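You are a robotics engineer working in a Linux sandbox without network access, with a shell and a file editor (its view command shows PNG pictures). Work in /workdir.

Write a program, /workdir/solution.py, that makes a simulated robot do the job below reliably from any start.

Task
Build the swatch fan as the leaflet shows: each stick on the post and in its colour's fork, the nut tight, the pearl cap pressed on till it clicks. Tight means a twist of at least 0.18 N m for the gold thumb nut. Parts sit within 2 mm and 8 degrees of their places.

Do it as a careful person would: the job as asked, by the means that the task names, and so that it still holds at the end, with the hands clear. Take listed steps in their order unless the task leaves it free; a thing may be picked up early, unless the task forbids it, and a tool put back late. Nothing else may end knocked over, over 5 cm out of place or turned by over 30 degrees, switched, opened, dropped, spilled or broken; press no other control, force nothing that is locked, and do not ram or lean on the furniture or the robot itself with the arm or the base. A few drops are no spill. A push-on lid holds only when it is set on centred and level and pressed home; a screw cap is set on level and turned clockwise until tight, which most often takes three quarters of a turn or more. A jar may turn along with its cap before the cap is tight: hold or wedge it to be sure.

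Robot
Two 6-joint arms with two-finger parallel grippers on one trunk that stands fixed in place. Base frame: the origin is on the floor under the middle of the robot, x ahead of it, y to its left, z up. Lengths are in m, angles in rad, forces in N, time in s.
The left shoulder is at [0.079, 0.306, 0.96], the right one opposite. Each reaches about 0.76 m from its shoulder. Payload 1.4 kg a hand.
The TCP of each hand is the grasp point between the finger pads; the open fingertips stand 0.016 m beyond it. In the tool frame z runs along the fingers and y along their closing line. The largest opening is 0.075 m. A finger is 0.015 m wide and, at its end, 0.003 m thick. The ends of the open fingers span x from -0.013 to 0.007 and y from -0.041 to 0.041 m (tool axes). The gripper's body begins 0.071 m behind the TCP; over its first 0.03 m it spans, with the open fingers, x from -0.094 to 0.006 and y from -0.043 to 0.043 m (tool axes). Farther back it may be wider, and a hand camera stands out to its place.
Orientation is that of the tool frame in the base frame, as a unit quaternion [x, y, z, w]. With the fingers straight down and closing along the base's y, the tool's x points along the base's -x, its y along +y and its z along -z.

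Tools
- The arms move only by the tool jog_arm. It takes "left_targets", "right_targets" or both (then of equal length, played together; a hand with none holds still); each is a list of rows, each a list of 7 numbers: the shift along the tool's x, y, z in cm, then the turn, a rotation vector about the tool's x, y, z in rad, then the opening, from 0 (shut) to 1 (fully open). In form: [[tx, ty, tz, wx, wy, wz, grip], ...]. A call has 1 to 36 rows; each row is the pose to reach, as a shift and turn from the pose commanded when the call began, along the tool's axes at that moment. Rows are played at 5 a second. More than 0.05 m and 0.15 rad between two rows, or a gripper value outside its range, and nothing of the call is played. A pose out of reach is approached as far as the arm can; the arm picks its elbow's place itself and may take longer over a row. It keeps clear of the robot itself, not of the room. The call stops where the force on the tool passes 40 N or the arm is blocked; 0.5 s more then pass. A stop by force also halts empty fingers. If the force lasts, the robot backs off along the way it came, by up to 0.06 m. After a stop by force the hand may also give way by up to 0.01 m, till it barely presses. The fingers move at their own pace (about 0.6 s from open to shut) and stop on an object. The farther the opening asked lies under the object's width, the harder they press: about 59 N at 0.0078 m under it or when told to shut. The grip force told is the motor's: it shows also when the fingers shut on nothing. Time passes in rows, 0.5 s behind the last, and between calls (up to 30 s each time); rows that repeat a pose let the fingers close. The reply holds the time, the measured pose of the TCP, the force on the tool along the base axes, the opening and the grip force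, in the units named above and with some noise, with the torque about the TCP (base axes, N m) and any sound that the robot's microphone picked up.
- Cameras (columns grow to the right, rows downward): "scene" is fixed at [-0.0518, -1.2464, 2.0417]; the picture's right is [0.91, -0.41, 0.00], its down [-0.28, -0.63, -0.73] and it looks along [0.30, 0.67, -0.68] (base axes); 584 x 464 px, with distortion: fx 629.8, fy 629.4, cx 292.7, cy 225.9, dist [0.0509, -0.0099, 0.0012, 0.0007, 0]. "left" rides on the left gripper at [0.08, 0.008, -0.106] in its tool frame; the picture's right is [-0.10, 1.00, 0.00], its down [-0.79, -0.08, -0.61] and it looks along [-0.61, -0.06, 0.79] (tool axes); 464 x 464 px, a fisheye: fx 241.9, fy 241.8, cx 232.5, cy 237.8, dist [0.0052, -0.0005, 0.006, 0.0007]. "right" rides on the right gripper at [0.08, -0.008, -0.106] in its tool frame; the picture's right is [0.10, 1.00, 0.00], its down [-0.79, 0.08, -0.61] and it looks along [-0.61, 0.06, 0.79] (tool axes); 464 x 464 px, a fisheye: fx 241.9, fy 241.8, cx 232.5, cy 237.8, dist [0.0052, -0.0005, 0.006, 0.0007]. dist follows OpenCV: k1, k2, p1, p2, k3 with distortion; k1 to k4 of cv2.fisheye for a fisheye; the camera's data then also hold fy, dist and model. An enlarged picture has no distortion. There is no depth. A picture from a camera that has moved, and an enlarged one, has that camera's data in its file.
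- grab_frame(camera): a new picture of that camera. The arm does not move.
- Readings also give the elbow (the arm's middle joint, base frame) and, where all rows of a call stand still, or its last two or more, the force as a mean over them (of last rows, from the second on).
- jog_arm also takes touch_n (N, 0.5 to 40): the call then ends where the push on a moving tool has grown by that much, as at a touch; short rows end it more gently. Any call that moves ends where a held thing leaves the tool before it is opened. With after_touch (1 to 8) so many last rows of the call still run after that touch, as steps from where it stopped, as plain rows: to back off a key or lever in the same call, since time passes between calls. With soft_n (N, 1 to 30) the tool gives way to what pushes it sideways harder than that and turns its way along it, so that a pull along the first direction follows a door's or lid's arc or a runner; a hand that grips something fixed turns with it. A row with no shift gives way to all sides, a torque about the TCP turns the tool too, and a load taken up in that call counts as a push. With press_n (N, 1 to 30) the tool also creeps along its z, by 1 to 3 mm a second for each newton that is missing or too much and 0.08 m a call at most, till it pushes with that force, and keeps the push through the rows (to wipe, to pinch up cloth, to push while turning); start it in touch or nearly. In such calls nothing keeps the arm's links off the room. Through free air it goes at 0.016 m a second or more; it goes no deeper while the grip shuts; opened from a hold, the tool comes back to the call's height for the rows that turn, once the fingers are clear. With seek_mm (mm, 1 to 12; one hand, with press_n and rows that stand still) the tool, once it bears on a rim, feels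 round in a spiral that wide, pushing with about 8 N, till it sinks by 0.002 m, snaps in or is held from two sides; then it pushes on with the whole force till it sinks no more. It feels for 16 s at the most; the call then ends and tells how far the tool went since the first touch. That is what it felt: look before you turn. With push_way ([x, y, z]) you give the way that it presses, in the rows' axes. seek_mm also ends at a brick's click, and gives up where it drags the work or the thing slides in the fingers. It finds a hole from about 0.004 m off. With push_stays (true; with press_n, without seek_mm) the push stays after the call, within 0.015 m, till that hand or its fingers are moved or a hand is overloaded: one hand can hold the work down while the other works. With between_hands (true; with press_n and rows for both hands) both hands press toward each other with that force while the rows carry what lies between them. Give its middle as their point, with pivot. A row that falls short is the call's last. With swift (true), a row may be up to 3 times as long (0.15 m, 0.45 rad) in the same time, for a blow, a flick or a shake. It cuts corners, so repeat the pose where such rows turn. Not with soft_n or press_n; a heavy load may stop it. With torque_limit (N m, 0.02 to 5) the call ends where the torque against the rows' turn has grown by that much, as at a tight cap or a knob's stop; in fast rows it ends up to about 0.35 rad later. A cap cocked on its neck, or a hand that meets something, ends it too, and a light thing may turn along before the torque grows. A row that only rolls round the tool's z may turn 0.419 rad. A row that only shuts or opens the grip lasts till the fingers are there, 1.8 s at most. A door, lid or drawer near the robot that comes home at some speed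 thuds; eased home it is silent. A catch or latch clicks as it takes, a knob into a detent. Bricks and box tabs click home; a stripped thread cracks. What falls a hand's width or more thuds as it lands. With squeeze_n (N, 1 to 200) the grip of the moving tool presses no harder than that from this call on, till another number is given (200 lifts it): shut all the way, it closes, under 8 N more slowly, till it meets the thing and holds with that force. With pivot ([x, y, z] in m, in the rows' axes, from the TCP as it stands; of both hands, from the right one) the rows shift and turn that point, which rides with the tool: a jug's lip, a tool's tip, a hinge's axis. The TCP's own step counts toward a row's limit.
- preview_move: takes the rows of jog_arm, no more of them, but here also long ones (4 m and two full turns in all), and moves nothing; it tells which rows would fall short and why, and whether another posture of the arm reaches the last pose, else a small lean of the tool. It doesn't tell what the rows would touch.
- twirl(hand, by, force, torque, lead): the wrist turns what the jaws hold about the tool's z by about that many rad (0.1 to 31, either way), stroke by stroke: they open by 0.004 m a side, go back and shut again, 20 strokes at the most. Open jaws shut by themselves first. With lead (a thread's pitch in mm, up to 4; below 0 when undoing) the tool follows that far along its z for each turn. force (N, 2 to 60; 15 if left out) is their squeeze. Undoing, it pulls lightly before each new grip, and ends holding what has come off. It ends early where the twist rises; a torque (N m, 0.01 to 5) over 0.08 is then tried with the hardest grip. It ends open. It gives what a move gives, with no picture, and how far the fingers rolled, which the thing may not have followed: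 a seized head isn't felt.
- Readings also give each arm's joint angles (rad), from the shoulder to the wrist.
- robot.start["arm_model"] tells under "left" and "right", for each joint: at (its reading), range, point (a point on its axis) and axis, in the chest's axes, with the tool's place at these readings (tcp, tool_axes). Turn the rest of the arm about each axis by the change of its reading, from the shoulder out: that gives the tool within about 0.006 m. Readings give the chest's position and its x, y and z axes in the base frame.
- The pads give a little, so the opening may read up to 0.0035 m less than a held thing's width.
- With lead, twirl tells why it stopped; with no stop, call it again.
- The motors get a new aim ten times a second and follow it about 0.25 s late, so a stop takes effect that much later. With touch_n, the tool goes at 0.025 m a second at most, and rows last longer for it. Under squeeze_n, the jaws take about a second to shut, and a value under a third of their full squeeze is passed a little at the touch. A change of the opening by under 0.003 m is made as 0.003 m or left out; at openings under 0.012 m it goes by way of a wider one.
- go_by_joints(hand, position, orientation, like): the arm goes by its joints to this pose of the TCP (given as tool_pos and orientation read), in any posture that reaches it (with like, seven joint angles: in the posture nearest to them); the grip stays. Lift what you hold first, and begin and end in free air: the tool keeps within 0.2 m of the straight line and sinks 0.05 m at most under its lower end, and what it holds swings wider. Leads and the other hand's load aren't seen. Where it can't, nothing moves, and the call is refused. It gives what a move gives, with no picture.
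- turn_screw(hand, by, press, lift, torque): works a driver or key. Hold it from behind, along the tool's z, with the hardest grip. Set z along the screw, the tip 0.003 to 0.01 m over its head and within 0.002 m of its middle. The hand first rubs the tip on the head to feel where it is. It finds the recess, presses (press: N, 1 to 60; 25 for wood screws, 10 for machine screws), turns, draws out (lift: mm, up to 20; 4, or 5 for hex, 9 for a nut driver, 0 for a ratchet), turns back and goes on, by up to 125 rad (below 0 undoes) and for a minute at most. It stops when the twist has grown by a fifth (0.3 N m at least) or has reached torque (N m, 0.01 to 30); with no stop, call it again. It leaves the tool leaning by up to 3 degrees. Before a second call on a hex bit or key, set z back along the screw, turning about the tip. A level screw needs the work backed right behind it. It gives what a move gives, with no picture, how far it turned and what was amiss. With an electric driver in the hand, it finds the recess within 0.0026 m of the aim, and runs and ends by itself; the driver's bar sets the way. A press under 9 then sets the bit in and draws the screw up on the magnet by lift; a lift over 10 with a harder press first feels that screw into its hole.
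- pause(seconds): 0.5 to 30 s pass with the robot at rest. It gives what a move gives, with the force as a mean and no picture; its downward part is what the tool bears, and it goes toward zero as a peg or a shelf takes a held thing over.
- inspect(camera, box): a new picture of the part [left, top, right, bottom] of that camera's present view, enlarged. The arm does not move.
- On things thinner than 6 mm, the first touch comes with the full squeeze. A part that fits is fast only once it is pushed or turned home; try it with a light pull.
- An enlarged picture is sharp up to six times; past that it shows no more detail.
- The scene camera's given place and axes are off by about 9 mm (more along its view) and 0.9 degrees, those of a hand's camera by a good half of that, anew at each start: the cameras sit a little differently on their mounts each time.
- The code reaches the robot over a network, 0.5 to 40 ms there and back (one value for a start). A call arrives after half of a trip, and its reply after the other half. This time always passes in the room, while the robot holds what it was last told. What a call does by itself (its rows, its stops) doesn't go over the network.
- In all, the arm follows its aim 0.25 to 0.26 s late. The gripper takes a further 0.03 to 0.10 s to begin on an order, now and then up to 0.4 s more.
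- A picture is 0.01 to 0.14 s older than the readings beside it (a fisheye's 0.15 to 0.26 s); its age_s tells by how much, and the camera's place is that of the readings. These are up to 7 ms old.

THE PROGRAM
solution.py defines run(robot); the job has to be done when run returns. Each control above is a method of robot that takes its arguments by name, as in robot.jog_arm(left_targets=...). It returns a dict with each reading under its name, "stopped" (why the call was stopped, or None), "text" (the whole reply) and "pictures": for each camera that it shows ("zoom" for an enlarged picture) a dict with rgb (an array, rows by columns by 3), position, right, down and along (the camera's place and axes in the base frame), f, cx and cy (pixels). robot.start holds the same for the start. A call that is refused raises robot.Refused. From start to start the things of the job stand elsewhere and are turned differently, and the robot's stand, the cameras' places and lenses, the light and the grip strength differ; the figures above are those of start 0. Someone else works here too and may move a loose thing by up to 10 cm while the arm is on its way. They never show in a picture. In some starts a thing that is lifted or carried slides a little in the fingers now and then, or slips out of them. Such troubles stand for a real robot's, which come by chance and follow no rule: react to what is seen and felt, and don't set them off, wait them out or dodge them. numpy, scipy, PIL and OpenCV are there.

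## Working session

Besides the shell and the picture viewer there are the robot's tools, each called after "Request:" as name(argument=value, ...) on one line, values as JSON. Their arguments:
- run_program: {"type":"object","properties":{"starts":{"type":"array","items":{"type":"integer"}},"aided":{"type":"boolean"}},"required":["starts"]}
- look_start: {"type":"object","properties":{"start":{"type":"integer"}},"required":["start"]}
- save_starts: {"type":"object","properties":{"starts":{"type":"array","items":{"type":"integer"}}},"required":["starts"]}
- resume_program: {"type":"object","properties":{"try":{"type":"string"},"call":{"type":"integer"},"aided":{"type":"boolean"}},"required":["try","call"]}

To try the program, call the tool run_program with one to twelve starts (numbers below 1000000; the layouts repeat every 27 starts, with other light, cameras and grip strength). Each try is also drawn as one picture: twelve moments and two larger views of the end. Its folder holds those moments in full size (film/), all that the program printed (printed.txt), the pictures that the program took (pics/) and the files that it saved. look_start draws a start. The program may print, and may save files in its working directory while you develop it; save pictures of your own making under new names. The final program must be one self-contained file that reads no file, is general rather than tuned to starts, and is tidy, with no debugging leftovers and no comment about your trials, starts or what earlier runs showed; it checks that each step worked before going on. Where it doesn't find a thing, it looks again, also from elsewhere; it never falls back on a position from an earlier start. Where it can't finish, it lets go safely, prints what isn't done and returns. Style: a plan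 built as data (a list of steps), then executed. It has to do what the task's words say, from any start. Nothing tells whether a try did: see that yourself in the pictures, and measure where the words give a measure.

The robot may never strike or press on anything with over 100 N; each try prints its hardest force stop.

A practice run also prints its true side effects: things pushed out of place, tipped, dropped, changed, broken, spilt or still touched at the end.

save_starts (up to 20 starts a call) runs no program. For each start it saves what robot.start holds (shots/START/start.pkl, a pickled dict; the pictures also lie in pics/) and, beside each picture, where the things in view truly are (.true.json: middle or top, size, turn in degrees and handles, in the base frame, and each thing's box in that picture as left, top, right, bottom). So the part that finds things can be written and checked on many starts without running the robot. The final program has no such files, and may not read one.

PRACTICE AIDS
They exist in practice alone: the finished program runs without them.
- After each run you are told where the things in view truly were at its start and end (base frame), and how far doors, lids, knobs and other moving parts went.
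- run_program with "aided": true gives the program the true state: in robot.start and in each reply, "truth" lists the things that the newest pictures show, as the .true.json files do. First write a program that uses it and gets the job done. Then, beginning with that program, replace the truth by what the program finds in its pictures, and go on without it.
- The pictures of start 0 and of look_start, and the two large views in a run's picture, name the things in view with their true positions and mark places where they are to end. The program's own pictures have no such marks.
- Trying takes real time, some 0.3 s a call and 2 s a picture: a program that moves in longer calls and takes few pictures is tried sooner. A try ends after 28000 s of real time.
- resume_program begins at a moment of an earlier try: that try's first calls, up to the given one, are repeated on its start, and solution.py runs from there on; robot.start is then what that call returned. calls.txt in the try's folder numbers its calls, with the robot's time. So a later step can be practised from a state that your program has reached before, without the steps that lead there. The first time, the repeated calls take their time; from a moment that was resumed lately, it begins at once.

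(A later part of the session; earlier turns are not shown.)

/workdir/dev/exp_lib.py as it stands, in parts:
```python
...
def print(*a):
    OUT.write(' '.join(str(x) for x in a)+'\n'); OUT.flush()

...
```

Request:
run_program(starts=[28,30,32,35,37,38,39,40,41,43,47,48], aided=true)

```text
start 28: the program ran to its end; ended at 1002 s after 607 calls; force stops 0; side effects: none; picture: runs/024_start28/film.png
truly, at the start (base frame, m): swatch fan stand middle [0.538, -0.029, 0.778], turned -98.0 degrees; red swatch stick middle [0.534, 0.17, 0.762], turned -88.0 degrees; orange swatch stick middle [0.571, -0.312, 0.762], turned -111.0 degrees; yellow swatch stick middle [0.531, 0.25, 0.762], turned -88.0 degrees; green swatch stick middle [0.585, -0.275, 0.762], turned -111.0 degrees; teal swatch stick middle [0.536, 0.13, 0.762], turned -88.0 degrees; blue swatch stick middle [0.543, -0.387, 0.762], turned -111.0 degrees; purple swatch stick middle [0.529, 0.29, 0.762], turned -88.0 degrees; pink swatch stick middle [0.557, -0.349, 0.762], turned -111.0 degrees; white swatch stick middle [0.599, -0.237, 0.762], turned -111.0 degrees; black swatch stick middle [0.533, 0.21, 0.762], turned -88.0 degrees; hub cover middle [0.62, -0.193, 0.744], turned 75.0 degrees; gold thumb nut middle [0.48, -0.264, 0.754], turned 14.0 degrees; pearl cap middle [0.438, -0.352, 0.757], turned 173.0 degrees; nut and stick board middle [0.555, -0.306, 0.75], turned -111.0 degrees; stick board middle [0.541, 0.21, 0.75], turned -88.0 degrees
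truly, at the end (base frame, m): swatch fan stand middle [0.399, -0.001, 0.778], turned -64.0 degrees; red swatch stick middle [0.367, 0.046, 0.764], turned 35.0 degrees; orange swatch stick middle [0.385, 0.054, 0.766], turned 13.0 degrees; yellow swatch stick middle [0.408, 0.055, 0.768], turned -9.0 degrees; green swatch stick middle [0.427, 0.048, 0.77], turned -31.0 degrees; teal swatch stick middle [0.444, 0.033, 0.772], turned -54.0 degrees; blue swatch stick middle [0.453, 0.014, 0.774], turned -75.0 degrees; purple swatch stick middle [0.456, -0.009, 0.776], turned -97.0 degrees; pink swatch stick middle [0.449, -0.03, 0.778], turned -119.0 degrees; white swatch stick middle [0.435, -0.045, 0.78], turned -141.0 degrees; black swatch stick middle [0.416, -0.056, 0.782], turned -163.0 degrees; hub cover middle [0.398, -0.001, 0.788], turned -9.0 degrees; gold thumb nut middle [0.399, -0.001, 0.798], turned 113.0 degrees; pearl cap middle [0.399, -0.001, 0.816], turned -89.0 degrees; nut and stick board middle [0.555, -0.306, 0.75], turned -111.0 degrees; black powder jar middle [0.596, -0.54, 0.761], turned -90.0 degrees
truly, parts that move: door lever turns from 0 (shut) to 40 (open) degrees: -0 at the start, -0 to -0 on the way, -0 at the end

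start 30: the program ran to its end; ended at 763 s after 461 calls; force stops 0; side effects: none; picture: runs/024_start30/film.png
truly, at the start (base frame, m): swatch fan stand middle [0.523, 0.097, 0.778], turned 108.0 degrees; red swatch stick middle [0.557, 0.313, 0.762], turned -96.0 degrees; orange swatch stick middle [0.578, -0.228, 0.762], turned -108.0 degrees; yellow swatch stick middle [0.566, 0.393, 0.762], turned -96.0 degrees; green swatch stick middle [0.59, -0.19, 0.762], turned -108.0 degrees; teal swatch stick middle [0.553, 0.273, 0.762], turned -96.0 degrees; blue swatch stick middle [0.553, -0.305, 0.762], turned -108.0 degrees; purple swatch stick middle [0.57, 0.432, 0.762], turned -96.0 degrees; pink swatch stick middle [0.566, -0.267, 0.762], turned -108.0 degrees; white swatch stick middle [0.602, -0.152, 0.762], turned -108.0 degrees; black swatch stick middle [0.562, 0.353, 0.762], turned -96.0 degrees; hub cover middle [0.669, -0.293, 0.744], turned -121.0 degrees; gold thumb nut middle [0.46, -0.267, 0.754], turned 43.0 degrees; pearl cap middle [0.519, -0.095, 0.748], turned -18.0 degrees; stick board middle [0.57, 0.352, 0.75], turned -96.0 degrees
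truly, at the end (base frame, m): swatch fan stand middle [0.45, 0.035, 0.778], turned -24.0 degrees; red swatch stick middle [0.395, 0.049, 0.764], turned 75.0 degrees; orange swatch stick middle [0.404, 0.069, 0.766], turned 54.0 degrees; yellow swatch stick middle [0.42, 0.084, 0.768], turned 31.0 degrees; green swatch stick middle [0.441, 0.091, 0.77], turned 9.0 degrees; teal swatch stick middle [0.463, 0.091, 0.772], turned -13.0 degrees; blue swatch stick middle [0.483, 0.082, 0.774], turned -35.0 degrees; purple swatch stick middle [0.498, 0.066, 0.776], turned -57.0 degrees; pink swatch stick middle [0.506, 0.047, 0.778], turned -78.0 degrees; white swatch stick middle [0.602, -0.154, 0.762], turned -108.0 degrees; black swatch stick middle [0.562, 0.353, 0.762], turned -96.0 degrees; hub cover middle [0.669, -0.293, 0.744], turned -121.0 degrees; gold thumb nut middle [0.46, -0.267, 0.754], turned 43.0 degrees; pearl cap middle [0.519, -0.095, 0.748], turned -18.0 degrees; stick board middle [0.57, 0.352, 0.75], turned -96.0 degrees; nut and stick board middle [0.561, -0.223, 0.75], turned -108.0 degrees
truly, parts that move: door lever turns from 0 (shut) to 40 (open) degrees: -0 at the start, -0 to -0 on the way, -0 at the end
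TROUBLE the right camera does not show the stand
TROUBLE the white stick is not seen in the hand
TROUBLE the white stick is not seen in the hand
TROUBLE the white stick is not seen in the hand
TROUBLE the white stick is not seen in the hand
Stopped because the white stick is not seen in the hand. Not done: lay the white stick; lay the black stick; look over the table; put on the hub cover; put on the thumb nut; tighten the thumb nut; press on the pearl cap.

start 32: the program ran to its end; ended at 1381 s after 835 calls; force stops 0; side effects: none; picture: runs/024_start32/film.png
truly, at the start (base frame, m): swatch fan stand middle [0.557, 0.024, 0.778], turned -81.0 degrees; red swatch stick middle [0.53, 0.231, 0.762], turned -75.0 degrees; orange swatch stick middle [0.573, -0.273, 0.762], turned -92.0 degrees; yellow swatch stick middle [0.509, 0.309, 0.762], turned -75.0 degrees; green swatch stick middle [0.574, -0.233, 0.762], turned -92.0 degrees; teal swatch stick middle [0.54, 0.193, 0.762], turned -75.0 degrees; blue swatch stick middle [0.57, -0.353, 0.762], turned -92.0 degrees; purple swatch stick middle [0.498, 0.347, 0.762], turned -75.0 degrees; pink swatch stick middle [0.572, -0.313, 0.762], turned -92.0 degrees; white swatch stick middle [0.576, -0.193, 0.762], turned -92.0 degrees; black swatch stick middle [0.519, 0.27, 0.762], turned -75.0 degrees; hub cover middle [0.498, -0.161, 0.749], turned 39.0 degrees; gold thumb nut middle [0.452, -0.23, 0.751], turned -24.0 degrees; pearl cap middle [0.464, -0.3, 0.757], turned 161.0 degrees; door lever middle [0.139, 0.672, 1.021], turned to -0.0 degrees (shut 0.0, open 40.0); stick board middle [0.527, 0.272, 0.75], turned -75.0 degrees
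truly, at the end (base frame, m): swatch fan stand middle [0.449, -0.034, 0.778], turned -27.0 degrees; red swatch stick middle [0.394, -0.016, 0.764], turned 72.0 degrees; orange swatch stick middle [0.405, 0.002, 0.766], turned 51.0 degrees; yellow swatch stick middle [0.421, 0.016, 0.768], turned 29.0 degrees; green swatch stick middle [0.442, 0.022, 0.77], turned 7.0 degrees; teal swatch stick middle [0.464, 0.021, 0.772], turned -16.0 degrees; blue swatch stick middle [0.483, 0.011, 0.774], turned -37.0 degrees; purple swatch stick middle [0.497, -0.005, 0.776], turned -60.0 degrees; pink swatch stick middle [0.505, -0.025, 0.778], turned -81.0 degrees; white swatch stick middle [0.504, -0.047, 0.78], turned -104.0 degrees; black swatch stick middle [0.495, -0.066, 0.782], turned -125.0 degrees; hub cover middle [0.449, -0.034, 0.788], turned -87.0 degrees; gold thumb nut middle [0.449, -0.034, 0.798], turned -27.0 degrees; pearl cap middle [0.449, -0.034, 0.816], turned 118.0 degrees; door lever middle [0.139, 0.672, 1.021], turned to -0.0 degrees (shut 0.0, open 40.0); stick board middle [0.527, 0.272, 0.75], turned -75.0 degrees
truly, parts that move: door lever turns from 0 (shut) to 40 (open) degrees: -0 at the start, -0 to -0 on the way, -0 at the end
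TROUBLE the white stick is not seen in the hand
TROUBLE the right arm was stopped: stopped in row 5 (right hand): the held thing left the tool; the commanded pose is now the measured one
TROUBLE the right arm does not reach there

start 35: the program ran to its end; ended at 328 s after 205 calls; force stops 0; side effects: none; picture: runs/024_start35/film.png
truly, at the start (base frame, m): swatch fan stand middle [0.491, 0.092, 0.778], turned -25.0 degrees; red swatch stick middle [0.5, 0.306, 0.762], turned -91.0 degrees; orange swatch stick middle [0.532, -0.196, 0.762], turned -89.0 degrees; yellow swatch stick middle [0.502, 0.386, 0.762], turned -91.0 degrees; green swatch stick middle [0.531, -0.156, 0.762], turned -89.0 degrees; teal swatch stick middle [0.499, 0.266, 0.762], turned -91.0 degrees; blue swatch stick middle [0.534, -0.276, 0.762], turned -89.0 degrees; purple swatch stick middle [0.503, 0.426, 0.762], turned -91.0 degrees; pink swatch stick middle [0.533, -0.236, 0.762], turned -89.0 degrees; white swatch stick middle [0.531, -0.116, 0.762], turned -89.0 degrees; black swatch stick middle [0.501, 0.346, 0.762], turned -91.0 degrees; hub cover middle [0.547, -0.304, 0.749], turned -140.0 degrees; gold thumb nut middle [0.437, -0.197, 0.754], turned -89.0 degrees; pearl cap middle [0.415, -0.161, 0.757], turned 156.0 degrees; stick board middle [0.509, 0.346, 0.75], turned -91.0 degrees; black powder jar middle [0.596, -0.44, 0.761], turned -90.0 degrees
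truly, at the end (base frame, m): swatch fan stand middle [0.456, 0.029, 0.778], turned -171.0 degrees; red swatch stick middle [0.51, 0.046, 0.764], turned -72.0 degrees; orange swatch stick middle [0.532, -0.196, 0.762], turned -89.0 degrees; yellow swatch stick middle [0.502, 0.386, 0.762], turned -91.0 degrees; green swatch stick middle [0.531, -0.156, 0.762], turned -89.0 degrees; teal swatch stick middle [0.499, 0.266, 0.762], turned -91.0 degrees; blue swatch stick middle [0.534, -0.276, 0.762], turned -89.0 degrees; purple swatch stick middle [0.503, 0.426, 0.762], turned -91.0 degrees; pink swatch stick middle [0.533, -0.236, 0.762], turned -89.0 degrees; white swatch stick middle [0.531, -0.116, 0.762], turned -89.0 degrees; black swatch stick middle [0.501, 0.346, 0.762], turned -91.0 degrees; hub cover middle [0.547, -0.304, 0.749], turned -140.0 degrees; gold thumb nut middle [0.437, -0.197, 0.754], turned -89.0 degrees; pearl cap middle [0.415, -0.161, 0.757], turned 156.0 degrees; stick board middle [0.509, 0.346, 0.75], turned -91.0 degrees; black powder jar middle [0.596, -0.44, 0.761], turned -90.0 degrees
TROUBLE the orange stick could not be picked up
TROUBLE the orange stick could not be picked up
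TROUBLE the orange stick could not be picked up
TROUBLE the orange stick could not be picked up
Stopped because the orange stick could not be picked up. Not done: lay the orange stick; lay the yellow stick; lay the green stick; lay the teal stick; turn the stand; lay the blue stick; lay the purple stick; lay the pink stick; lay the white stick; lay the black stick; look over the table; put on the hub cover; put on the thumb nut; tighten the thumb nut; press on the pearl cap.

start 37: the program ran to its end; ended at 561 s after 325 calls; force stops 0; side effects: none; picture: runs/024_start37/film.png
truly, at the start (base frame, m): swatch fan stand middle [0.474, 0.132, 0.778], turned -12.0 degrees; red swatch stick middle [0.478, 0.369, 0.762], turned -106.0 degrees; orange swatch stick middle [0.478, -0.145, 0.762], turned -90.0 degrees; yellow swatch stick middle [0.5, 0.446, 0.762], turned -106.0 degrees; green swatch stick middle [0.478, -0.105, 0.762], turned -90.0 degrees; teal swatch stick middle [0.468, 0.33, 0.762], turned -106.0 degrees; blue swatch stick middle [0.478, -0.225, 0.762], turned -90.0 degrees; purple swatch stick middle [0.511, 0.484, 0.762], turned -106.0 degrees; pink swatch stick middle [0.478, -0.185, 0.762], turned -90.0 degrees; white swatch stick middle [0.478, -0.065, 0.762], turned -90.0 degrees; black swatch stick middle [0.489, 0.407, 0.762], turned -106.0 degrees; hub cover middle [0.469, -0.134, 0.752], turned -37.0 degrees; gold thumb nut middle [0.352, -0.126, 0.75], turned 101.0 degrees; pearl cap middle [0.332, -0.194, 0.748], turned -111.0 degrees; purple powder jar middle [0.546, -0.455, 0.761], turned -90.0 degrees; black powder jar middle [0.546, -0.39, 0.761], turned -90.0 degrees
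truly, at the end (base frame, m): swatch fan stand middle [0.38, 0.096, 0.778], turned -126.0 degrees; red swatch stick middle [0.407, 0.147, 0.764], turned -28.0 degrees; orange swatch stick middle [0.423, 0.133, 0.766], turned -49.0 degrees; yellow swatch stick middle [0.434, 0.114, 0.768], turned -72.0 degrees; green swatch stick middle [0.438, 0.093, 0.77], turned -93.0 degrees; teal swatch stick middle [0.432, 0.071, 0.772], turned -116.0 degrees; blue swatch stick middle [0.478, -0.225, 0.762], turned -90.0 degrees; purple swatch stick middle [0.511, 0.484, 0.762], turned -106.0 degrees; pink swatch stick middle [0.478, -0.185, 0.762], turned -90.0 degrees; white swatch stick middle [0.478, -0.065, 0.762], turned -90.0 degrees; black swatch stick middle [0.489, 0.407, 0.762], turned -106.0 degrees; hub cover middle [0.47, -0.135, 0.752], turned -37.0 degrees; gold thumb nut middle [0.352, -0.126, 0.75], turned 101.0 degrees; pearl cap middle [0.332, -0.194, 0.748], turned -111.0 degrees; stick board middle [0.497, 0.405, 0.75], turned -106.0 degrees; black powder jar middle [0.546, -0.39, 0.761], turned -90.0 degrees
TROUBLE the teal stick is not seen on the stand
TROUBLE the teal stick could not be picked up
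TROUBLE the teal stick could not be picked up
TROUBLE the teal stick is nowhere to be seen
Stopped because the teal stick is nowhere to be seen. Not done: lay the teal stick; turn the stand; lay the blue stick; lay the purple stick; lay the pink stick; lay the white stick; lay the black stick; look over the table; put on the hub cover; put on the thumb nut; tighten the thumb nut; press on the pearl cap.

start 38: the program ran to its end; ended at 1189 s after 702 calls; force stops 0; side effects: none; picture: runs/024_start38/film.png
truly, at the start (base frame, m): swatch fan stand middle [0.463, 0.03, 0.778], turned -176.0 degrees; red swatch stick middle [0.461, 0.274, 0.762], turned -90.0 degrees; orange swatch stick middle [0.46, -0.225, 0.762], turned -74.0 degrees; yellow swatch stick middle [0.461, 0.354, 0.762], turned -90.0 degrees; green swatch stick middle [0.449, -0.186, 0.762], turned -74.0 degrees; teal swatch stick middle [0.462, 0.234, 0.762], turned -90.0 degrees; blue swatch stick middle [0.482, -0.302, 0.762], turned -74.0 degrees; purple swatch stick middle [0.461, 0.394, 0.762], turned -90.0 degrees; pink swatch stick middle [0.471, -0.263, 0.762], turned -74.0 degrees; white swatch stick middle [0.439, -0.148, 0.762], turned -74.0 degrees; black swatch stick middle [0.461, 0.314, 0.762], turned -90.0 degrees; hub cover middle [0.406, -0.347, 0.751], turned -108.0 degrees; gold thumb nut middle [0.369, -0.25, 0.754], turned -74.0 degrees; pearl cap middle [0.383, -0.294, 0.757], turned 98.0 degrees; nut and stick board middle [0.444, -0.229, 0.75], turned -74.0 degrees; stick board middle [0.469, 0.314, 0.75], turned -90.0 degrees
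truly, at the end (base frame, m): swatch fan stand middle [0.379, 0.003, 0.778], turned -71.0 degrees; red swatch stick middle [0.351, 0.053, 0.764], turned 29.0 degrees; orange swatch stick middle [0.372, 0.059, 0.766], turned 7.0 degrees; yellow swatch stick middle [0.394, 0.058, 0.768], turned -16.0 degrees; green swatch stick middle [0.414, 0.048, 0.77], turned -38.0 degrees; teal swatch stick middle [0.428, 0.032, 0.772], turned -59.0 degrees; blue swatch stick middle [0.435, 0.011, 0.774], turned -81.0 degrees; purple swatch stick middle [0.434, -0.011, 0.776], turned -104.0 degrees; pink swatch stick middle [0.425, -0.03, 0.778], turned -125.0 degrees; white swatch stick middle [0.409, -0.045, 0.78], turned -148.0 degrees; black swatch stick middle [0.389, -0.053, 0.782], turned -170.0 degrees; hub cover middle [0.379, 0.003, 0.788], turned -95.0 degrees; gold thumb nut middle [0.379, 0.003, 0.798], turned -67.0 degrees; pearl cap middle [0.379, 0.003, 0.816], turned 66.0 degrees; stick board middle [0.469, 0.314, 0.75], turned -90.0 degrees; nut and stick board middle [0.444, -0.229, 0.75], turned -74.0 degrees
truly, parts that move: door lever turns from 0 (shut) to 40 (open) degrees: -0 at the start, -0 to -0 on the way, -0 at the end
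TROUBLE the white stick is not seen in the hand
TROUBLE the white stick is not seen in the hand
TROUBLE the pearl cap has turned in the fingers

start 39: the program ran to its end; ended at 1073 s after 670 calls; force stops 0; side effects: none; picture: runs/024_start39/film.png
truly, at the start (base frame, m): swatch fan stand middle [0.449, 0.112, 0.778], turned 84.0 degrees; red swatch stick middle [0.422, 0.316, 0.762], turned -102.0 degrees; orange swatch stick middle [0.48, -0.177, 0.762], turned -87.0 degrees; yellow swatch stick middle [0.438, 0.394, 0.762], turned -102.0 degrees; green swatch stick middle [0.478, -0.137, 0.762], turned -87.0 degrees; teal swatch stick middle [0.414, 0.276, 0.762], turned -102.0 degrees; blue swatch stick middle [0.485, -0.257, 0.762], turned -87.0 degrees; purple swatch stick middle [0.447, 0.433, 0.762], turned -102.0 degrees; pink swatch stick middle [0.482, -0.217, 0.762], turned -87.0 degrees; white swatch stick middle [0.475, -0.097, 0.762], turned -87.0 degrees; black swatch stick middle [0.43, 0.355, 0.762], turned -102.0 degrees; hub cover middle [0.415, -0.097, 0.752], turned -110.0 degrees; gold thumb nut middle [0.361, -0.248, 0.751], turned 125.0 degrees; pearl cap middle [0.362, -0.303, 0.749], turned 178.0 degrees; stick board middle [0.438, 0.353, 0.75], turned -102.0 degrees; black powder jar middle [0.546, -0.44, 0.761], turned -90.0 degrees
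truly, at the end (base frame, m): swatch fan stand middle [0.382, 0.066, 0.778], turned -60.0 degrees; red swatch stick middle [0.346, 0.11, 0.764], turned 39.0 degrees; orange swatch stick middle [0.365, 0.121, 0.766], turned 17.0 degrees; yellow swatch stick middle [0.387, 0.122, 0.768], turned -5.0 degrees; green swatch stick middle [0.408, 0.116, 0.77], turned -27.0 degrees; teal swatch stick middle [0.425, 0.103, 0.772], turned -49.0 degrees; blue swatch stick middle [0.436, 0.084, 0.774], turned -71.0 degrees; purple swatch stick middle [0.439, 0.062, 0.776], turned -93.0 degrees; pink swatch stick middle [0.434, 0.042, 0.778], turned -115.0 degrees; white swatch stick middle [0.42, 0.023, 0.78], turned -138.0 degrees; black swatch stick middle [0.402, 0.012, 0.782], turned -159.0 degrees; hub cover middle [0.405, -0.177, 0.752], turned -108.0 degrees; gold thumb nut middle [0.361, -0.248, 0.751], turned 127.0 degrees; pearl cap middle [0.362, -0.303, 0.749], turned 178.0 degrees; stick board middle [0.438, 0.353, 0.75], turned -102.0 degrees; black powder jar middle [0.546, -0.44, 0.761], turned -90.0 degrees
TROUBLE the green stick is not seen in the hand
TROUBLE the green stick is not seen in the hand
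TROUBLE the white stick does not go down into its fork
TROUBLE the stand is not where it was
TROUBLE the stand is not where it was
TROUBLE the stand is not where it was
TROUBLE the stand is not where it was
TROUBLE the stand is not where it was
Stopped because the stand is not where it was. Not done: put on the hub cover; put on the thumb nut; tighten the thumb nut; press on the pearl cap.

start 40: the program ran to its end; ended at 834 s after 494 calls; force stops 0; side effects: none; picture: runs/024_start40/film.png
truly, at the start (base frame, m): swatch fan stand middle [0.465, 0.058, 0.778], turned -146.0 degrees; red swatch stick middle [0.467, 0.287, 0.762], turned -82.0 degrees; orange swatch stick middle [0.478, -0.195, 0.762], turned -90.0 degrees; yellow swatch stick middle [0.457, 0.366, 0.762], turned -82.0 degrees; green swatch stick middle [0.478, -0.155, 0.762], turned -90.0 degrees; teal swatch stick middle [0.473, 0.247, 0.762], turned -82.0 degrees; blue swatch stick middle [0.478, -0.275, 0.762], turned -90.0 degrees; purple swatch stick middle [0.451, 0.406, 0.762], turned -82.0 degrees; pink swatch stick middle [0.478, -0.235, 0.762], turned -90.0 degrees; white swatch stick middle [0.478, -0.115, 0.762], turned -90.0 degrees; black swatch stick middle [0.462, 0.326, 0.762], turned -82.0 degrees; hub cover middle [0.395, -0.303, 0.749], turned -142.0 degrees; gold thumb nut middle [0.371, -0.204, 0.754], turned -127.0 degrees; pearl cap middle [0.383, -0.255, 0.757], turned -90.0 degrees; nut and stick board middle [0.461, -0.195, 0.75], turned -90.0 degrees; black powder jar middle [0.546, -0.44, 0.761], turned -90.0 degrees
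truly, at the end (base frame, m): swatch fan stand middle [0.394, 0.038, 0.778], turned -64.0 degrees; red swatch stick middle [0.362, 0.085, 0.764], turned 35.0 degrees; orange swatch stick middle [0.381, 0.094, 0.766], turned 13.0 degrees; yellow swatch stick middle [0.404, 0.095, 0.768], turned -9.0 degrees; green swatch stick middle [0.424, 0.086, 0.77], turned -31.0 degrees; teal swatch stick middle [0.44, 0.073, 0.772], turned -53.0 degrees; blue swatch stick middle [0.45, 0.053, 0.774], turned -75.0 degrees; purple swatch stick middle [0.452, 0.031, 0.776], turned -97.0 degrees; pink swatch stick middle [0.444, 0.011, 0.778], turned -119.0 degrees; white swatch stick middle [0.481, -0.116, 0.762], turned -91.0 degrees; black swatch stick middle [0.462, 0.326, 0.762], turned -82.0 degrees; hub cover middle [0.395, -0.303, 0.749], turned -142.0 degrees; gold thumb nut middle [0.371, -0.204, 0.754], turned -127.0 degrees; pearl cap middle [0.383, -0.255, 0.757], turned -90.0 degrees; stick board middle [0.47, 0.327, 0.75], turned -82.0 degrees; black powder jar middle [0.546, -0.44, 0.761], turned -90.0 degrees
TROUBLE the right camera does not show the stand
TROUBLE the right camera does not show the stand
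TROUBLE the white stick does not go down into its fork
TROUBLE the white stick is not seen in the hand
TROUBLE the white stick is not seen in the hand
TROUBLE the white stick is not seen in the hand
Stopped because the white stick is not seen in the hand. Not done: lay the white stick; lay the black stick; look over the table; put on the hub cover; put on the thumb nut; tighten the thumb nut; press on the pearl cap.

start 41: the program ran to its end; ended at 1153 s after 696 calls; force stops 0; side effects: none; picture: runs/024_start41/film.png
truly, at the start (base frame, m): swatch fan stand middle [0.533, 0.024, 0.778], turned 10.0 degrees; red swatch stick middle [0.517, 0.271, 0.762], turned -58.0 degrees; orange swatch stick middle [0.528, -0.245, 0.762], turned -90.0 degrees; yellow swatch stick middle [0.475, 0.339, 0.762], turned -58.0 degrees; green swatch stick middle [0.528, -0.205, 0.762], turned -90.0 degrees; teal swatch stick middle [0.538, 0.237, 0.762], turned -58.0 degrees; blue swatch stick middle [0.528, -0.325, 0.762], turned -90.0 degrees; purple swatch stick middle [0.454, 0.374, 0.762], turned -58.0 degrees; pink swatch stick middle [0.528, -0.285, 0.762], turned -90.0 degrees; white swatch stick middle [0.528, -0.165, 0.762], turned -90.0 degrees; black swatch stick middle [0.496, 0.305, 0.762], turned -58.0 degrees; hub cover middle [0.516, -0.159, 0.752], turned 153.0 degrees; gold thumb nut middle [0.418, -0.257, 0.754], turned -123.0 degrees; pearl cap middle [0.626, -0.316, 0.748], turned 131.0 degrees; door lever middle [0.088, 0.672, 1.021], turned to -0.0 degrees (shut 0.0, open 40.0); stick board middle [0.503, 0.31, 0.75], turned -58.0 degrees
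truly, at the end (base frame, m): swatch fan stand middle [0.399, 0.005, 0.778], turned -66.0 degrees; red swatch stick middle [0.368, 0.053, 0.764], turned 33.0 degrees; orange swatch stick middle [0.388, 0.061, 0.766], turned 11.0 degrees; yellow swatch stick middle [0.41, 0.061, 0.768], turned -11.0 degrees; green swatch stick middle [0.429, 0.053, 0.77], turned -33.0 degrees; teal swatch stick middle [0.445, 0.037, 0.772], turned -55.0 degrees; blue swatch stick middle [0.455, 0.018, 0.774], turned -77.0 degrees; purple swatch stick middle [0.455, -0.004, 0.776], turned -99.0 degrees; pink swatch stick middle [0.448, -0.024, 0.778], turned -121.0 degrees; white swatch stick middle [0.433, -0.04, 0.78], turned -143.0 degrees; black swatch stick middle [0.414, -0.05, 0.782], turned -165.0 degrees; hub cover middle [0.399, 0.006, 0.788], turned -177.0 degrees; gold thumb nut middle [0.399, 0.005, 0.798], turned 40.0 degrees; pearl cap middle [0.509, -0.395, 0.749], turned -162.0 degrees; stick board middle [0.503, 0.31, 0.75], turned -58.0 degrees; nut and stick board middle [0.51, -0.243, 0.75], turned -90.0 degrees
truly, parts that move: door lever turns from 0 (shut) to 40 (open) degrees: -0 at the start, -0 to -0 on the way, -0 at the end
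TROUBLE the pearl cap is not seen in the hand
TROUBLE the pearl cap is not seen in the hand
TROUBLE the pearl cap is not seen in the hand
TROUBLE the pearl cap is not seen in the hand
Stopped because the pearl cap is not seen in the hand. Not done: press on the pearl cap.

start 43: the program ran to its end; ended at 621 s after 387 calls; force stops 0; side effects: none; picture: runs/024_start43/film.png
truly, at the start (base frame, m): swatch fan stand middle [0.46, 0.03, 0.778], turned -91.0 degrees; red swatch stick middle [0.482, 0.218, 0.762], turned -92.0 degrees; orange swatch stick middle [0.479, -0.297, 0.762], turned -82.0 degrees; yellow swatch stick middle [0.486, 0.298, 0.762], turned -92.0 degrees; green swatch stick middle [0.474, -0.258, 0.762], turned -82.0 degrees; teal swatch stick middle [0.481, 0.178, 0.762], turned -92.0 degrees; blue swatch stick middle [0.49, -0.377, 0.762], turned -82.0 degrees; purple swatch stick middle [0.487, 0.338, 0.762], turned -92.0 degrees; pink swatch stick middle [0.485, -0.337, 0.762], turned -82.0 degrees; white swatch stick middle [0.469, -0.218, 0.762], turned -82.0 degrees; black swatch stick middle [0.484, 0.258, 0.762], turned -92.0 degrees; hub cover middle [0.393, -0.199, 0.749], turned -17.0 degrees; gold thumb nut middle [0.385, -0.31, 0.754], turned -82.0 degrees; pearl cap middle [0.385, -0.352, 0.757], turned 20.0 degrees; nut and stick board middle [0.462, -0.3, 0.75], turned -82.0 degrees; stick board middle [0.492, 0.257, 0.75], turned -92.0 degrees
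truly, at the end (base frame, m): swatch fan stand middle [0.381, 0.004, 0.778], turned -75.0 degrees; red swatch stick middle [0.358, 0.057, 0.764], turned 24.0 degrees; orange swatch stick middle [0.379, 0.061, 0.766], turned 2.0 degrees; yellow swatch stick middle [0.401, 0.058, 0.768], turned -20.0 degrees; green swatch stick middle [0.419, 0.047, 0.77], turned -42.0 degrees; teal swatch stick middle [0.433, 0.03, 0.772], turned -64.0 degrees; blue swatch stick middle [0.438, 0.009, 0.774], turned -86.0 degrees; purple swatch stick middle [0.436, -0.013, 0.776], turned -108.0 degrees; pink swatch stick middle [0.424, -0.033, 0.778], turned -130.0 degrees; white swatch stick middle [0.47, -0.22, 0.762], turned -82.0 degrees; black swatch stick middle [0.484, 0.258, 0.762], turned -92.0 degrees; hub cover middle [0.393, -0.199, 0.749], turned -17.0 degrees; gold thumb nut middle [0.385, -0.31, 0.754], turned -82.0 degrees; pearl cap middle [0.385, -0.352, 0.757], turned 20.0 degrees; nut and stick board middle [0.462, -0.3, 0.75], turned -82.0 degrees; stick board middle [0.492, 0.257, 0.75], turned -92.0 degrees
truly, parts that move: door lever turns from 0 (shut) to 40 (open) degrees: -0 at the start, -0 to -0 on the way, -0 at the end
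TROUBLE the white stick is not seen in the hand
TROUBLE the white stick is not seen in the hand
TROUBLE the white stick is not seen in the hand
TROUBLE the white stick is not seen in the hand
Stopped because the white stick is not seen in the hand. Not done: lay the white stick; lay the black stick; look over the table; put on the hub cover; put on the thumb nut; tighten the thumb nut; press on the pearl cap.

start 47: the program ran to its end; ended at 1164 s after 687 calls; force stops 0; side effects: none; picture: runs/024_start47/film.png
truly, at the start (base frame, m): swatch fan stand middle [0.487, -0.065, 0.778], turned -34.0 degrees; red swatch stick middle [0.469, 0.164, 0.762], turned -82.0 degrees; orange swatch stick middle [0.582, -0.375, 0.762], turned -126.0 degrees; yellow swatch stick middle [0.457, 0.243, 0.762], turned -82.0 degrees; green swatch stick middle [0.606, -0.343, 0.762], turned -126.0 degrees; teal swatch stick middle [0.475, 0.125, 0.762], turned -82.0 degrees; blue swatch stick middle [0.535, -0.439, 0.762], turned -126.0 degrees; purple swatch stick middle [0.451, 0.283, 0.762], turned -82.0 degrees; pink swatch stick middle [0.559, -0.407, 0.762], turned -126.0 degrees; white swatch stick middle [0.63, -0.31, 0.762], turned -126.0 degrees; black swatch stick middle [0.463, 0.204, 0.762], turned -82.0 degrees; hub cover middle [0.538, -0.241, 0.752], turned -92.0 degrees; gold thumb nut middle [0.506, -0.318, 0.754], turned -126.0 degrees; pearl cap middle [0.417, -0.333, 0.748], turned 0.0 degrees; door lever middle [0.089, 0.572, 1.021], turned to -0.0 degrees (shut 0.0, open 40.0); stick board middle [0.471, 0.205, 0.75], turned -82.0 degrees
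truly, at the end (base frame, m): swatch fan stand middle [0.404, -0.033, 0.778], turned -75.0 degrees; red swatch stick middle [0.381, 0.019, 0.764], turned 24.0 degrees; orange swatch stick middle [0.402, 0.023, 0.766], turned 3.0 degrees; yellow swatch stick middle [0.424, 0.02, 0.768], turned -20.0 degrees; green swatch stick middle [0.442, 0.01, 0.77], turned -41.0 degrees; teal swatch stick middle [0.455, -0.008, 0.772], turned -63.0 degrees; blue swatch stick middle [0.461, -0.028, 0.774], turned -85.0 degrees; purple swatch stick middle [0.459, -0.05, 0.776], turned -108.0 degrees; pink swatch stick middle [0.449, -0.069, 0.778], turned -129.0 degrees; white swatch stick middle [0.432, -0.083, 0.78], turned -151.0 degrees; black swatch stick middle [0.411, -0.09, 0.782], turned -173.0 degrees; hub cover middle [0.405, -0.033, 0.788], turned -118.0 degrees; gold thumb nut middle [0.404, -0.033, 0.798], turned 5.0 degrees; pearl cap middle [0.404, -0.033, 0.816], turned -137.0 degrees; door lever middle [0.089, 0.572, 1.021], turned to -0.0 degrees (shut 0.0, open 40.0); nut and stick board middle [0.568, -0.365, 0.75], turned -126.0 degrees
truly, parts that move: door lever turns from 0 (shut) to 40 (open) degrees: -0 at the start, -0 to -0 on the way, -0 at the end
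TROUBLE the white stick is not seen in the hand
TROUBLE the right arm was stopped: stopped in row 5 (right hand): the held thing left the tool; the commanded pose is now the measured one

start 48: the program ran to its end; ended at 924 s after 567 calls; force stops 0; side effects: none; picture: runs/024_start48/film.png
truly, at the start (base frame, m): swatch fan stand middle [0.42, -0.083, 0.778], turned -173.0 degrees; red swatch stick middle [0.423, 0.148, 0.762], turned -84.0 degrees; orange swatch stick middle [0.478, -0.345, 0.762], turned -90.0 degrees; yellow swatch stick middle [0.415, 0.228, 0.762], turned -84.0 degrees; green swatch stick middle [0.478, -0.305, 0.762], turned -90.0 degrees; teal swatch stick middle [0.428, 0.108, 0.762], turned -84.0 degrees; blue swatch stick middle [0.478, -0.425, 0.762], turned -90.0 degrees; purple swatch stick middle [0.41, 0.267, 0.762], turned -84.0 degrees; pink swatch stick middle [0.478, -0.385, 0.762], turned -90.0 degrees; white swatch stick middle [0.478, -0.265, 0.762], turned -90.0 degrees; black swatch stick middle [0.419, 0.188, 0.762], turned -84.0 degrees; hub cover middle [0.549, -0.429, 0.752], turned 132.0 degrees; gold thumb nut middle [0.355, -0.341, 0.751], turned 16.0 degrees; pearl cap middle [0.364, -0.428, 0.757], turned -3.0 degrees; nut and stick board middle [0.461, -0.345, 0.75], turned -90.0 degrees; stick board middle [0.427, 0.189, 0.75], turned -84.0 degrees
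truly, at the end (base frame, m): swatch fan stand middle [0.383, -0.059, 0.778], turned -81.0 degrees; red swatch stick middle [0.365, -0.005, 0.764], turned 18.0 degrees; orange swatch stick middle [0.386, -0.003, 0.766], turned -4.0 degrees; yellow swatch stick middle [0.407, -0.008, 0.768], turned -26.0 degrees; green swatch stick middle [0.425, -0.02, 0.77], turned -48.0 degrees; teal swatch stick middle [0.436, -0.039, 0.772], turned -70.0 degrees; blue swatch stick middle [0.44, -0.061, 0.774], turned -92.0 degrees; purple swatch stick middle [0.434, -0.082, 0.776], turned -114.0 degrees; pink swatch stick middle [0.423, -0.1, 0.778], turned -135.0 degrees; white swatch stick middle [0.404, -0.112, 0.78], turned -158.0 degrees; black swatch stick middle [0.382, -0.114, 0.786], turned 179.0 degrees; hub cover middle [0.382, -0.059, 0.79], turned -148.0 degrees; gold thumb nut middle [0.383, -0.059, 0.8], turned 112.0 degrees; pearl cap middle [0.383, -0.059, 0.816], turned 134.0 degrees; nut and stick board middle [0.463, -0.342, 0.75], turned -91.0 degrees; stick board middle [0.427, 0.189, 0.75], turned -84.0 degrees
truly, parts that move: door lever turns from 0 (shut) to 40 (open) degrees: -0 at the start, -0 to -0 on the way, -0 at the end
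```

```bash
cd /workdir; for s in 28 30 32 35 37 38 39 40 41 43 47 48; do echo -n "$s: "; tail -1 runs/024_start$s/out.txt; done; cut -c1-240 runs/024_start48/out.txt | grep -n -A22 "DONE lay the white" | head -60; grep -A30 "DONE put on the thumb" runs/024_start48/out.txt | cut -c1-200
```

```text
28: [607/208] END real 3830 cpu 98.28
30: [461/162] END real 1808 cpu 102.6
32: [835/234] END real 4772 cpu 118.1
35: [205/78] END real 714.6 cpu 67.08
37: [325/126] END real 1242 cpu 116.9
38: [702/239] END real 4281 cpu 104.6
39: [670/255] END real 2797 cpu 122.1
40: [494/184] END real 2025 cpu 128
41: [696/225] END real 3662 cpu 112
43: [387/133] END real 1549 cpu 61.18
47: [687/224] END real 4290 cpu 100.3
48: [567/196] END real 2787 cpu 77.57
201:[326/122] DONE lay the white stick
202-[330/123] hover 9 left 24 0.85 [ 2.45 -1.03 -1.4   0.01 -0.66  0.54] z 0.7606
203-[332/124]   at grip 0.87 [-1.52  1.09  0.07] z 0.7605
204-[337/125]     see 0.66 53 0.9 269 hand [ 1.4   0.08  0.01  0.   -0.27  0.77] stand [ 2.5  -1.11 -0.35 -0.11 -0.12 -0.22]
205-[339/126]     see 0.74 57 0.89 274 hand [-0.63  0.07  0.68  0.07  0.   -0.01] stand [-0.08  0.35  0.23 -0.03 -0.02  0.07]
206-[339/126]   stage 40 ring [ 0.04  0.62 -0.4 ] fork [ 0.04  0.5  -0.2 ] F [0.0, -1.0, 0.5]
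207-[341/127]     see 0.83 56 0.88 246 hand [ 0.07 -0.03  0.72 -0.27  0.03  0.03] stand [-0.44  0.15 -0.16 -0.01 -0.05  0.01]
208-[341/127]   stage 8 ring [1.03 1.06 1.2 ] fork [1.03 0.93 1.49] F [-0.1, -0.5, 0.9]
209-[343/128]     see 0.87 56 0.85 244 hand [ 0.11 -0.07  0.53 -0.17 -0.03  0.02] stand [ 0.05 -0.03  0.29 -0.01 -0.04  0.1 ]
210-[343/128]   stage 8 ring [ 1.21  0.16 -0.94] fork [ 1.21  0.11 -0.72] F [0.5, 0.3, -0.3]
211-[345/129]     see 0.86 57 0.88 252 hand [ 0.   -0.    0.56 -0.31 -0.02  0.01] stand [-0.11  0.15  0.24  0.02  0.01 -0.06]
212-[345/129]   stage 8 ring [ 0.85  0.78 -0.57] fork [ 0.85  0.6  -0.67] F [-0.7, 0.8, -0.2]
213-[347/130]     see 0.87 47 0.86 241 hand [-0.24  0.01  0.56  0.03 -0.14  0.03] stand [ 0.39 -0.24 -0.31 -0.02 -0.02 -0.07]
214-[347/130]   stage -1.5 ring [0.63 0.66 0.51] fork [0.63 0.8  0.74] F [0.5, 0.2, 0.2]
215-[350/131] laid 9 0.81 0.87 [ 0.89  0.71  0.65  0.86  0.68 -1.64] t 554.9
216-[350/131] DONE lay the black stick
217-[360/135] DONE look over the table
218-[363/137]   spot hub cover [ 562. -418.  750.] 0.7103 0.9913 True
219-[367/139]   measured hub cover [ 559.42 -421.67  753.88] tilt [0, 1] [np.float64(0.93), np.float64(0.93)]
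220-[367/139]   grip right yaw -119 pitch 0 cost 0.7119 footing [0.31] headroom 0.07738
221-[369/140]   at part 0.9525 [ -0.98   1.63 -33.36] depth -2.647
222-[371/141]   at part 0.9535 [-1.16  3.67 -0.91] depth -2.069
223-[373/142]   at part 0.9535 [1.03 0.68 2.48] depth -1.858
[449/174] DONE put on the thumb nut
[451/175]     stand 0.9 [383.56 -50.19 740.49] -79.11
[452/176]   on post thumb nut 0.9015 height 56.54 [-0.62  0.06 57.13] 0.2123
[454/177]     stand 0.89 [383.71 -49.45 740.32] -78.85
[457/177]    >> jog_arm stopped in row 9 (right hand): the torque grew by the amount asked; the commanded pose is now the measured one stopped in row 9 (right hand): the torque grew by the amount aske
[458/177]   stroke 0 True [0.59 0.81 1.44] 0.04 734.4
[459/177]     wring 93.42 0.6303 0.02 [1.3, 1.6, 5.1] [0.69 0.84 0.8 ]
[460/177]     wring 90.55 0.7848 0.05 [-0.5, -1.2, 6.2] [1.12 0.26 0.42]
[461/177]     wring 87.69 0.5788 0.06 [0.2, 0.7, 7.6] [1.11 0.25 0.28]
[462/177]     wring 84.82 0.6828 0.05 [-0.2, -0.1, 7.5] [1.01 0.26 0.12]
[463/177]     wring 81.96 0.1471 0.03 [-2.4, -1.0, 8.4] [ 1.22  0.26 -0.06]
[464/177]     wring 79.09 0.5241 0.03 [-1.2, -1.3, 9.1] [ 1.21  0.17 -0.09]
[465/177]     wring 76.23 0.606 0.04 [-1.4, -0.1, 10.8] [ 1.2   0.06 -0.17]
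[466/177]     wring 73.36 0.5114 0.03 [0.8, -0.5, 8.8] [ 0.98  0.16 -0.31]
[471/177]   stroke 1 False [ 0.65 -0.96 -2.45] 0.02 759.1
[475/177]   stroke 2 False [ 0.47 -1.25 -2.62] 0.05 773.5
[479/177]   stroke 3 False [-0.25 -0.45 -2.46] 0.02 788.7
[483/177]   stroke 4 False [ 0.65 -0.85 -2.07] 0.08 802.3
[487/177]   stroke 5 False [-0.37  0.14 -1.87] 0.06 817.1
[491/177]    >> jog_arm stopped in row 10 (right hand): the torque grew by the amount asked; the commanded pose is now the measured one stopped in row 10 (right hand): the torque grew by the amount as
[492/177]   stroke 6 True [ 0.11 -1.32 -1.07] 0.03 829.2
[493/177]     wring 86.6 1.44 0.07 [1.4, 0.8, 5.5] [ 0.29 -1.06 -1.57]
[494/177]     wring 83.74 1.301 0.06 [0.5, -0.3, 4.2] [ 0.71 -1.58 -1.65]
[495/177]     wring 80.87 1.358 0.12 [0.9, 0.3, 4.5] [ 0.7  -1.57 -1.7 ]
[496/177]     wring 78.01 1.499 0.1 [0.7, -1.2, 5.9] [ 0.28 -1.47 -2.07]
[497/177]     wring 75.14 1.545 0.17 [-3.3, -2.5, 7.5] [ 0.7  -2.06 -2.2 ]
[498/177]     wring 72.28 1.604 0.1 [0.9, -0.8, 8.7] [ 0.26 -1.46 -2.45]
[499/177]     wring 69.41 1.598 0.12 [0.1, -1.0, 8.2] [ 0.24 -1.35 -2.51]
[500/177]     wring 66.55 1.627 0.12 [-0.1, -1.0, 10.2] [ 0.12 -1.25 -2.6 ]
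[501/177]     wring 63.68 1.904 0.14 [0.4, -0.3, 10.8] [ 0.1  -1.45 -2.73]
[502/177]     wring 60.82 2.022 0.13 [0.1, -1.9, 12.0] [ 0.19 -1.54 -2.95]
```

```bash
cd /workdir; cat tools/pics.py; cat > tools/truth.py <<'E'
import sys,pickle,numpy as np
run,word=sys.argv[1:3]; a,b=(int(sys.argv[3]),int(sys.argv[4])) if len(sys.argv)>4 else (0,10**9)
L=pickle.load(open(f'/workdir/runs/{run}/log.pkl','rb')); n=-1; last=None
for i,(nm,kw,r) in enumerate(L):
    if r.get('pictures'): n+=1
    for t in r.get('truth',[]):
        if word in t['name'] and a<=i<=b and r.get('pictures'):
            s=(np.round(np.array(t['centre'])*1e3,1).tolist(),{k:v for k,v in t.items() if k in('tilt','turn','yaw','turn_deg')})
            if s!=last: print(f'[{i}/{n}]',t['name'],*s)
            last=s
E
python3 -c "
import pickle
L=pickle.load(open('runs/024_start48/log.pkl','rb'))
print([t for t in L[350][2]['truth']][:2])"; python3 tools/truth.py 024_start48 'black swatch' 330 460; for s in 30 43 40; do grep -A14 "DONE lay the pink" runs/024_start$s/out.txt | cut -c1-220; done
```

```text
import sys,pickle,numpy as np,cv2
# pics.py RUN COLS SCALE n n n ... [box=l,t,r,b]
L=pickle.load(open(f'/workdir/runs/{sys.argv[1]}/log.pkl','rb')); P=[e for e in L if e[2].get('pictures')]
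cols=int(sys.argv[2]); sc=float(sys.argv[3]); box=None; ims=[]
for a in sorted(sys.argv[4:],key=lambda a:not a.startswith('box=')):
    if a.startswith('box='): box=[int(v) for v in a[4:].split(',')]; continue
    im=list(P[int(a)][2]['pictures'].values())[0]['rgb']
    if box: im=im[box[1]:box[3],box[0]:box[2]]
    im=cv2.resize(im,None,fx=sc,fy=sc,interpolation=cv2.INTER_CUBIC if sc>1 else cv2.INTER_AREA); cv2.putText(im,a,(3,14),0,.5,(255,255,0)); ims.append(im)
h=max(i.shape[0] for i in ims); w=max(i.shape[1] for i in ims); ims=[np.pad(i,((0,h-i.shape[0]),(0,w-i.shape[1]),(0,0))) for i in ims]
while len(ims)%cols: ims.append(0*ims[0])
cv2.imwrite('/workdir/m.png',np.vstack([np.hstack(ims[i:i+cols]) for i in range(0,len(ims),cols)])[:,:,::-1])
[{'name': 'swatch fan stand', 'centre': [0.383, -0.059, 0.778], 'size': [0.204, 0.204, 0.076], 'yaw': -81.0, 'tilt': 0, 'foot_top_z': [0.74, 0.816]}, {'name': 'red swatch stick', 'centre': [0.366, -0.005, 0.764], 'size': [0.02, 0.134, 0.005], 'yaw': 18.0, 'tilt': 0, 'foot_top_z': [0.762, 0.767]}]
[330/123] black swatch stick [419.0, 188.0, 762.0] {'yaw': -84.0, 'tilt': 0}
[337/125] black swatch stick [386.0, -112.0, 838.0] {'yaw': -179.0, 'tilt': 1}
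[339/126] black swatch stick [384.0, -114.0, 825.0] {'yaw': 180.0, 'tilt': 1}
[341/127] black swatch stick [384.0, -115.0, 795.0] {'yaw': 180.0, 'tilt': 1}
[343/128] black swatch stick [383.0, -115.0, 792.0] {'yaw': 180.0, 'tilt': 1}
[345/129] black swatch stick [384.0, -114.0, 793.0] {'yaw': 180.0, 'tilt': 1}
[347/130] black swatch stick [384.0, -114.0, 786.0] {'yaw': 180.0, 'tilt': 1}
[350/131] black swatch stick [384.0, -114.0, 784.0] {'yaw': 180.0, 'tilt': 3}
[396/152] black swatch stick [384.0, -114.0, 784.0] {'yaw': 179.0, 'tilt': 3}
[370/138] DONE lay the pink stick
[373/139] hover 8 right 36 0.91 [ 7.57  3.96 -2.46 -0.09 -0.45 -0.53] z 0.7595
[375/140]   at grip 0.88 [-1.84 -1.01 -0.73] z 0.7597
[380/141]     see 0.41 33 0.78 227 hand [ 1.12 -1.07 -0.91 -1.09  0.92 -7.82] stand [ 1.08 -0.57 -0.09 -0.05 -0.08  0.01]
[380/141] TROUBLE the white stick is not seen in the hand
[396/145] hover 8 right 36 0.91 [-1.98 -1.14 -2.78 -0.09 -0.41 -0.65] z 0.7592
[398/146]   at grip 0.92 [-1.78 -1.45  0.6 ] z 0.76
[403/147]     see 0.55 37 0.81 231 hand [ 0.71 -1.65  1.9  -1.59 -0.7  -0.4 ] stand [-0.57 -2.42 -3.24 -0.36  0.16 -0.02]
[403/147] TROUBLE the white stick is not seen in the hand
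[418/151] hover 8 right 36 0.89 [-3.9  -0.44 -2.39 -0.1  -0.59 -0.67] z 0.7596
[420/152]   at grip 0.91 [-2.68 -0.34 -1.55] z 0.76
[422/153]   at grip 0.85 [-0.51 -0.33 -1.76] z 0.76
[424/154]   at grip 0.88 [ 1.55 -0.09  0.57] z 0.7598
[429/155]     see 0.35 35 0.73 212 hand [ -3.54  -1.07   2.75  -3.75   0.65 -14.19] stand [-1.4   1.45  0.16  0.08  0.04  0.47]
[429/155] TROUBLE the white stick is not seen in the hand
[299/111] DONE lay the pink stick
[302/112] hover 8 right 12 0.96 [-0.19 -1.17 -0.86 -0.15 -0.43 -0.26] z 0.7611
[304/113]   at grip 0.95 [ 0.68 -0.46 -0.15] z 0.761
[309/114]     see 0.23 20 0.74 188 hand [-17.98   0.7   14.53   0.93   0.24  -2.22] stand [-0.73  0.1  -0.52 -0.15  0.08  0.06]
[309/114] TROUBLE the white stick is not seen in the hand
[325/118] hover 8 right 12 0.95 [-0.89  0.97 -0.98 -0.14 -0.43  0.11] z 0.761
[327/119]   at grip 0.93 [0.18 0.14 0.39] z 0.7607
[332/120]     see 0.37 31 0.76 202 hand [-15.17   0.23  -0.78  -1.71  -3.19  -0.57] stand [-1.63 -0.86 -0.33  0.53 -0.56  0.13]
[332/120] TROUBLE the white stick is not seen in the hand
[348/124] hover 8 right 12 1 [-1.51  1.82 -1.32 -0.18 -0.44  0.23] z 0.7607
[350/125]   at grip 0.93 [ 0.59 -0.35 -0.15] z 0.7609
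[355/126]     see 0.65 53 0.78 197 hand [ 0.08 -0.78 -1.43 11.37 -2.16  0.28] stand [-4.35 -3.66 -2.2  -0.05  0.8  -0.03]
[355/126] TROUBLE the white stick is not seen in the hand
[371/130] hover 8 right 12 0.99 [-0.73  1.05 -1.82 -0.18 -0.47  0.01] z 0.7602
[373/131]   at grip 0.96 [ 0.29  0.76 -3.28] z 0.7605
[360/139] DONE lay the pink stick
[363/140] hover 8 right 12 0.94 [ 5.69  5.6  -2.38 -0.08 -0.13 -0.38] z 0.7596
[365/141]   at grip 0.94 [-0.85 -1.45 -0.3 ] z 0.7598
[370/142]     see 0.74 55 0.71 253 hand [ 1.12 -1.17 -2.44  8.45 -4.1  -0.05] stand [ 1.09  0.46 -0.92 -0.08  0.18  0.06]
[372/143]     see 0.73 53 0.74 245 hand [-0.21  0.19  0.22 -0.09 -0.41 -0.45] stand [-1.08 -0.39  0.32 -0.01 -0.02  0.08]
[372/143]   stage 42 ring [1.1  0.9  1.38] fork [1.09 0.1  1.83] F [-1.1, -0.4, 0.4]
[374/144]     see 0.93 63 0.75 249 hand [ 0.03  0.19 -0.17 -0.31 -0.27 -0.11] stand [ 0.79  0.97 -0.    0.02 -0.06 -0.1 ]
[374/144]   stage 9 ring [-0.61 -0.15  0.73] fork [-0.61 -0.57  0.63] F [-1.3, -1.2, 0.1]
[376/145]     see 0.92 57 0.73 248 hand [-0.04  0.04 -0.11 -0.23 -0.24 -0.08] stand [-0.61 -0.19 -0.19  0.02  0.    0.06]
[376/145]   stage -1.5 ring [-0.36  0.3   4.24] fork [-0.36  0.18  4.08] F [-0.8, -0.1, 0.4]
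[378/146]     see 0.9 61 0.74 246 hand [-0.09  0.01  0.17  0.05 -0.31 -0.06] stand [ 0.08  0.03  0.42  0.04  0.02 -0.01]
[378/146]   stage 9 ring [-0.55  0.07 -1.64] fork [-0.56 -0.08 -1.38] F [0.2, -0.1, -0.2]
[380/147]     see 0.88 53 0.77 263 hand [ 0.13 -0.03 -0.18 -0.22 -0.24  0.08] stand [-0.6   0.31 -0.5   0.01 -0.03  0.03]
[380/147]   stage -1.5 ring [-0.24 -0.1   3.91] fork [-0.24  0.19  3.92] F [0.1, 0.3, 1.9]
[382/148]     see 0.87 59 0.76 250 hand [-0.06  0.    0.06 -0.15 -0.39 -0.03] stand [ 0.08 -0.2   0.71  0.    0.04  0.04]
```

```bash
cd /workdir; python3 tools/pics.py 024_start30 3 1.3 140 141 147 && cp m.png m1.png; python3 tools/pics.py 024_start43 3 1.3 113 114 120; python3 - <<'E'
import cv2,numpy as np
a=cv2.imread('m1.png'); b=cv2.imread('m.png'); cv2.imwrite('m.png',np.vstack([a,b]))
E
python3 tools/truth.py 024_start40 'white swatch' 365 400; python3 tools/truth.py 024_start40 'stand' 365 400
```

```text
[365/141] white swatch stick [478.0, -115.0, 762.0] {'yaw': -90.0, 'tilt': 0}
[370/142] white swatch stick [428.0, -6.0, 836.0] {'yaw': -141.0, 'tilt': 0}
[372/143] white swatch stick [431.0, -6.0, 823.0] {'yaw': -141.0, 'tilt': 4}
[374/144] white swatch stick [429.0, -5.0, 789.0] {'yaw': -141.0, 'tilt': 4}
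[376/145] white swatch stick [430.0, -5.0, 783.0] {'yaw': -141.0, 'tilt': 4}
[378/146] white swatch stick [429.0, -5.0, 787.0] {'yaw': -140.0, 'tilt': 4}
[380/147] white swatch stick [430.0, -5.0, 783.0] {'yaw': -140.0, 'tilt': 4}
[382/148] white swatch stick [429.0, -5.0, 785.0] {'yaw': -141.0, 'tilt': 4}
[384/149] white swatch stick [429.0, -5.0, 783.0] {'yaw': -140.0, 'tilt': 4}
[386/150] white swatch stick [430.0, -4.0, 790.0] {'yaw': -140.0, 'tilt': 4}
[388/151] white swatch stick [429.0, -6.0, 787.0] {'yaw': -140.0, 'tilt': 4}
[390/152] white swatch stick [429.0, -4.0, 789.0] {'yaw': -140.0, 'tilt': 4}
[392/153] white swatch stick [429.0, -5.0, 783.0] {'yaw': -140.0, 'tilt': 4}
[394/154] white swatch stick [430.0, -4.0, 789.0] {'yaw': -140.0, 'tilt': 4}
[396/155] white swatch stick [428.0, -6.0, 786.0] {'yaw': -140.0, 'tilt': 4}
[398/156] white swatch stick [429.0, -5.0, 789.0] {'yaw': -141.0, 'tilt': 4}
[400/157] white swatch stick [429.0, -4.0, 783.0] {'yaw': -140.0, 'tilt': 4}
[365/141] swatch fan stand [394.0, 38.0, 778.0] {'yaw': -64.0, 'tilt': 0}
```

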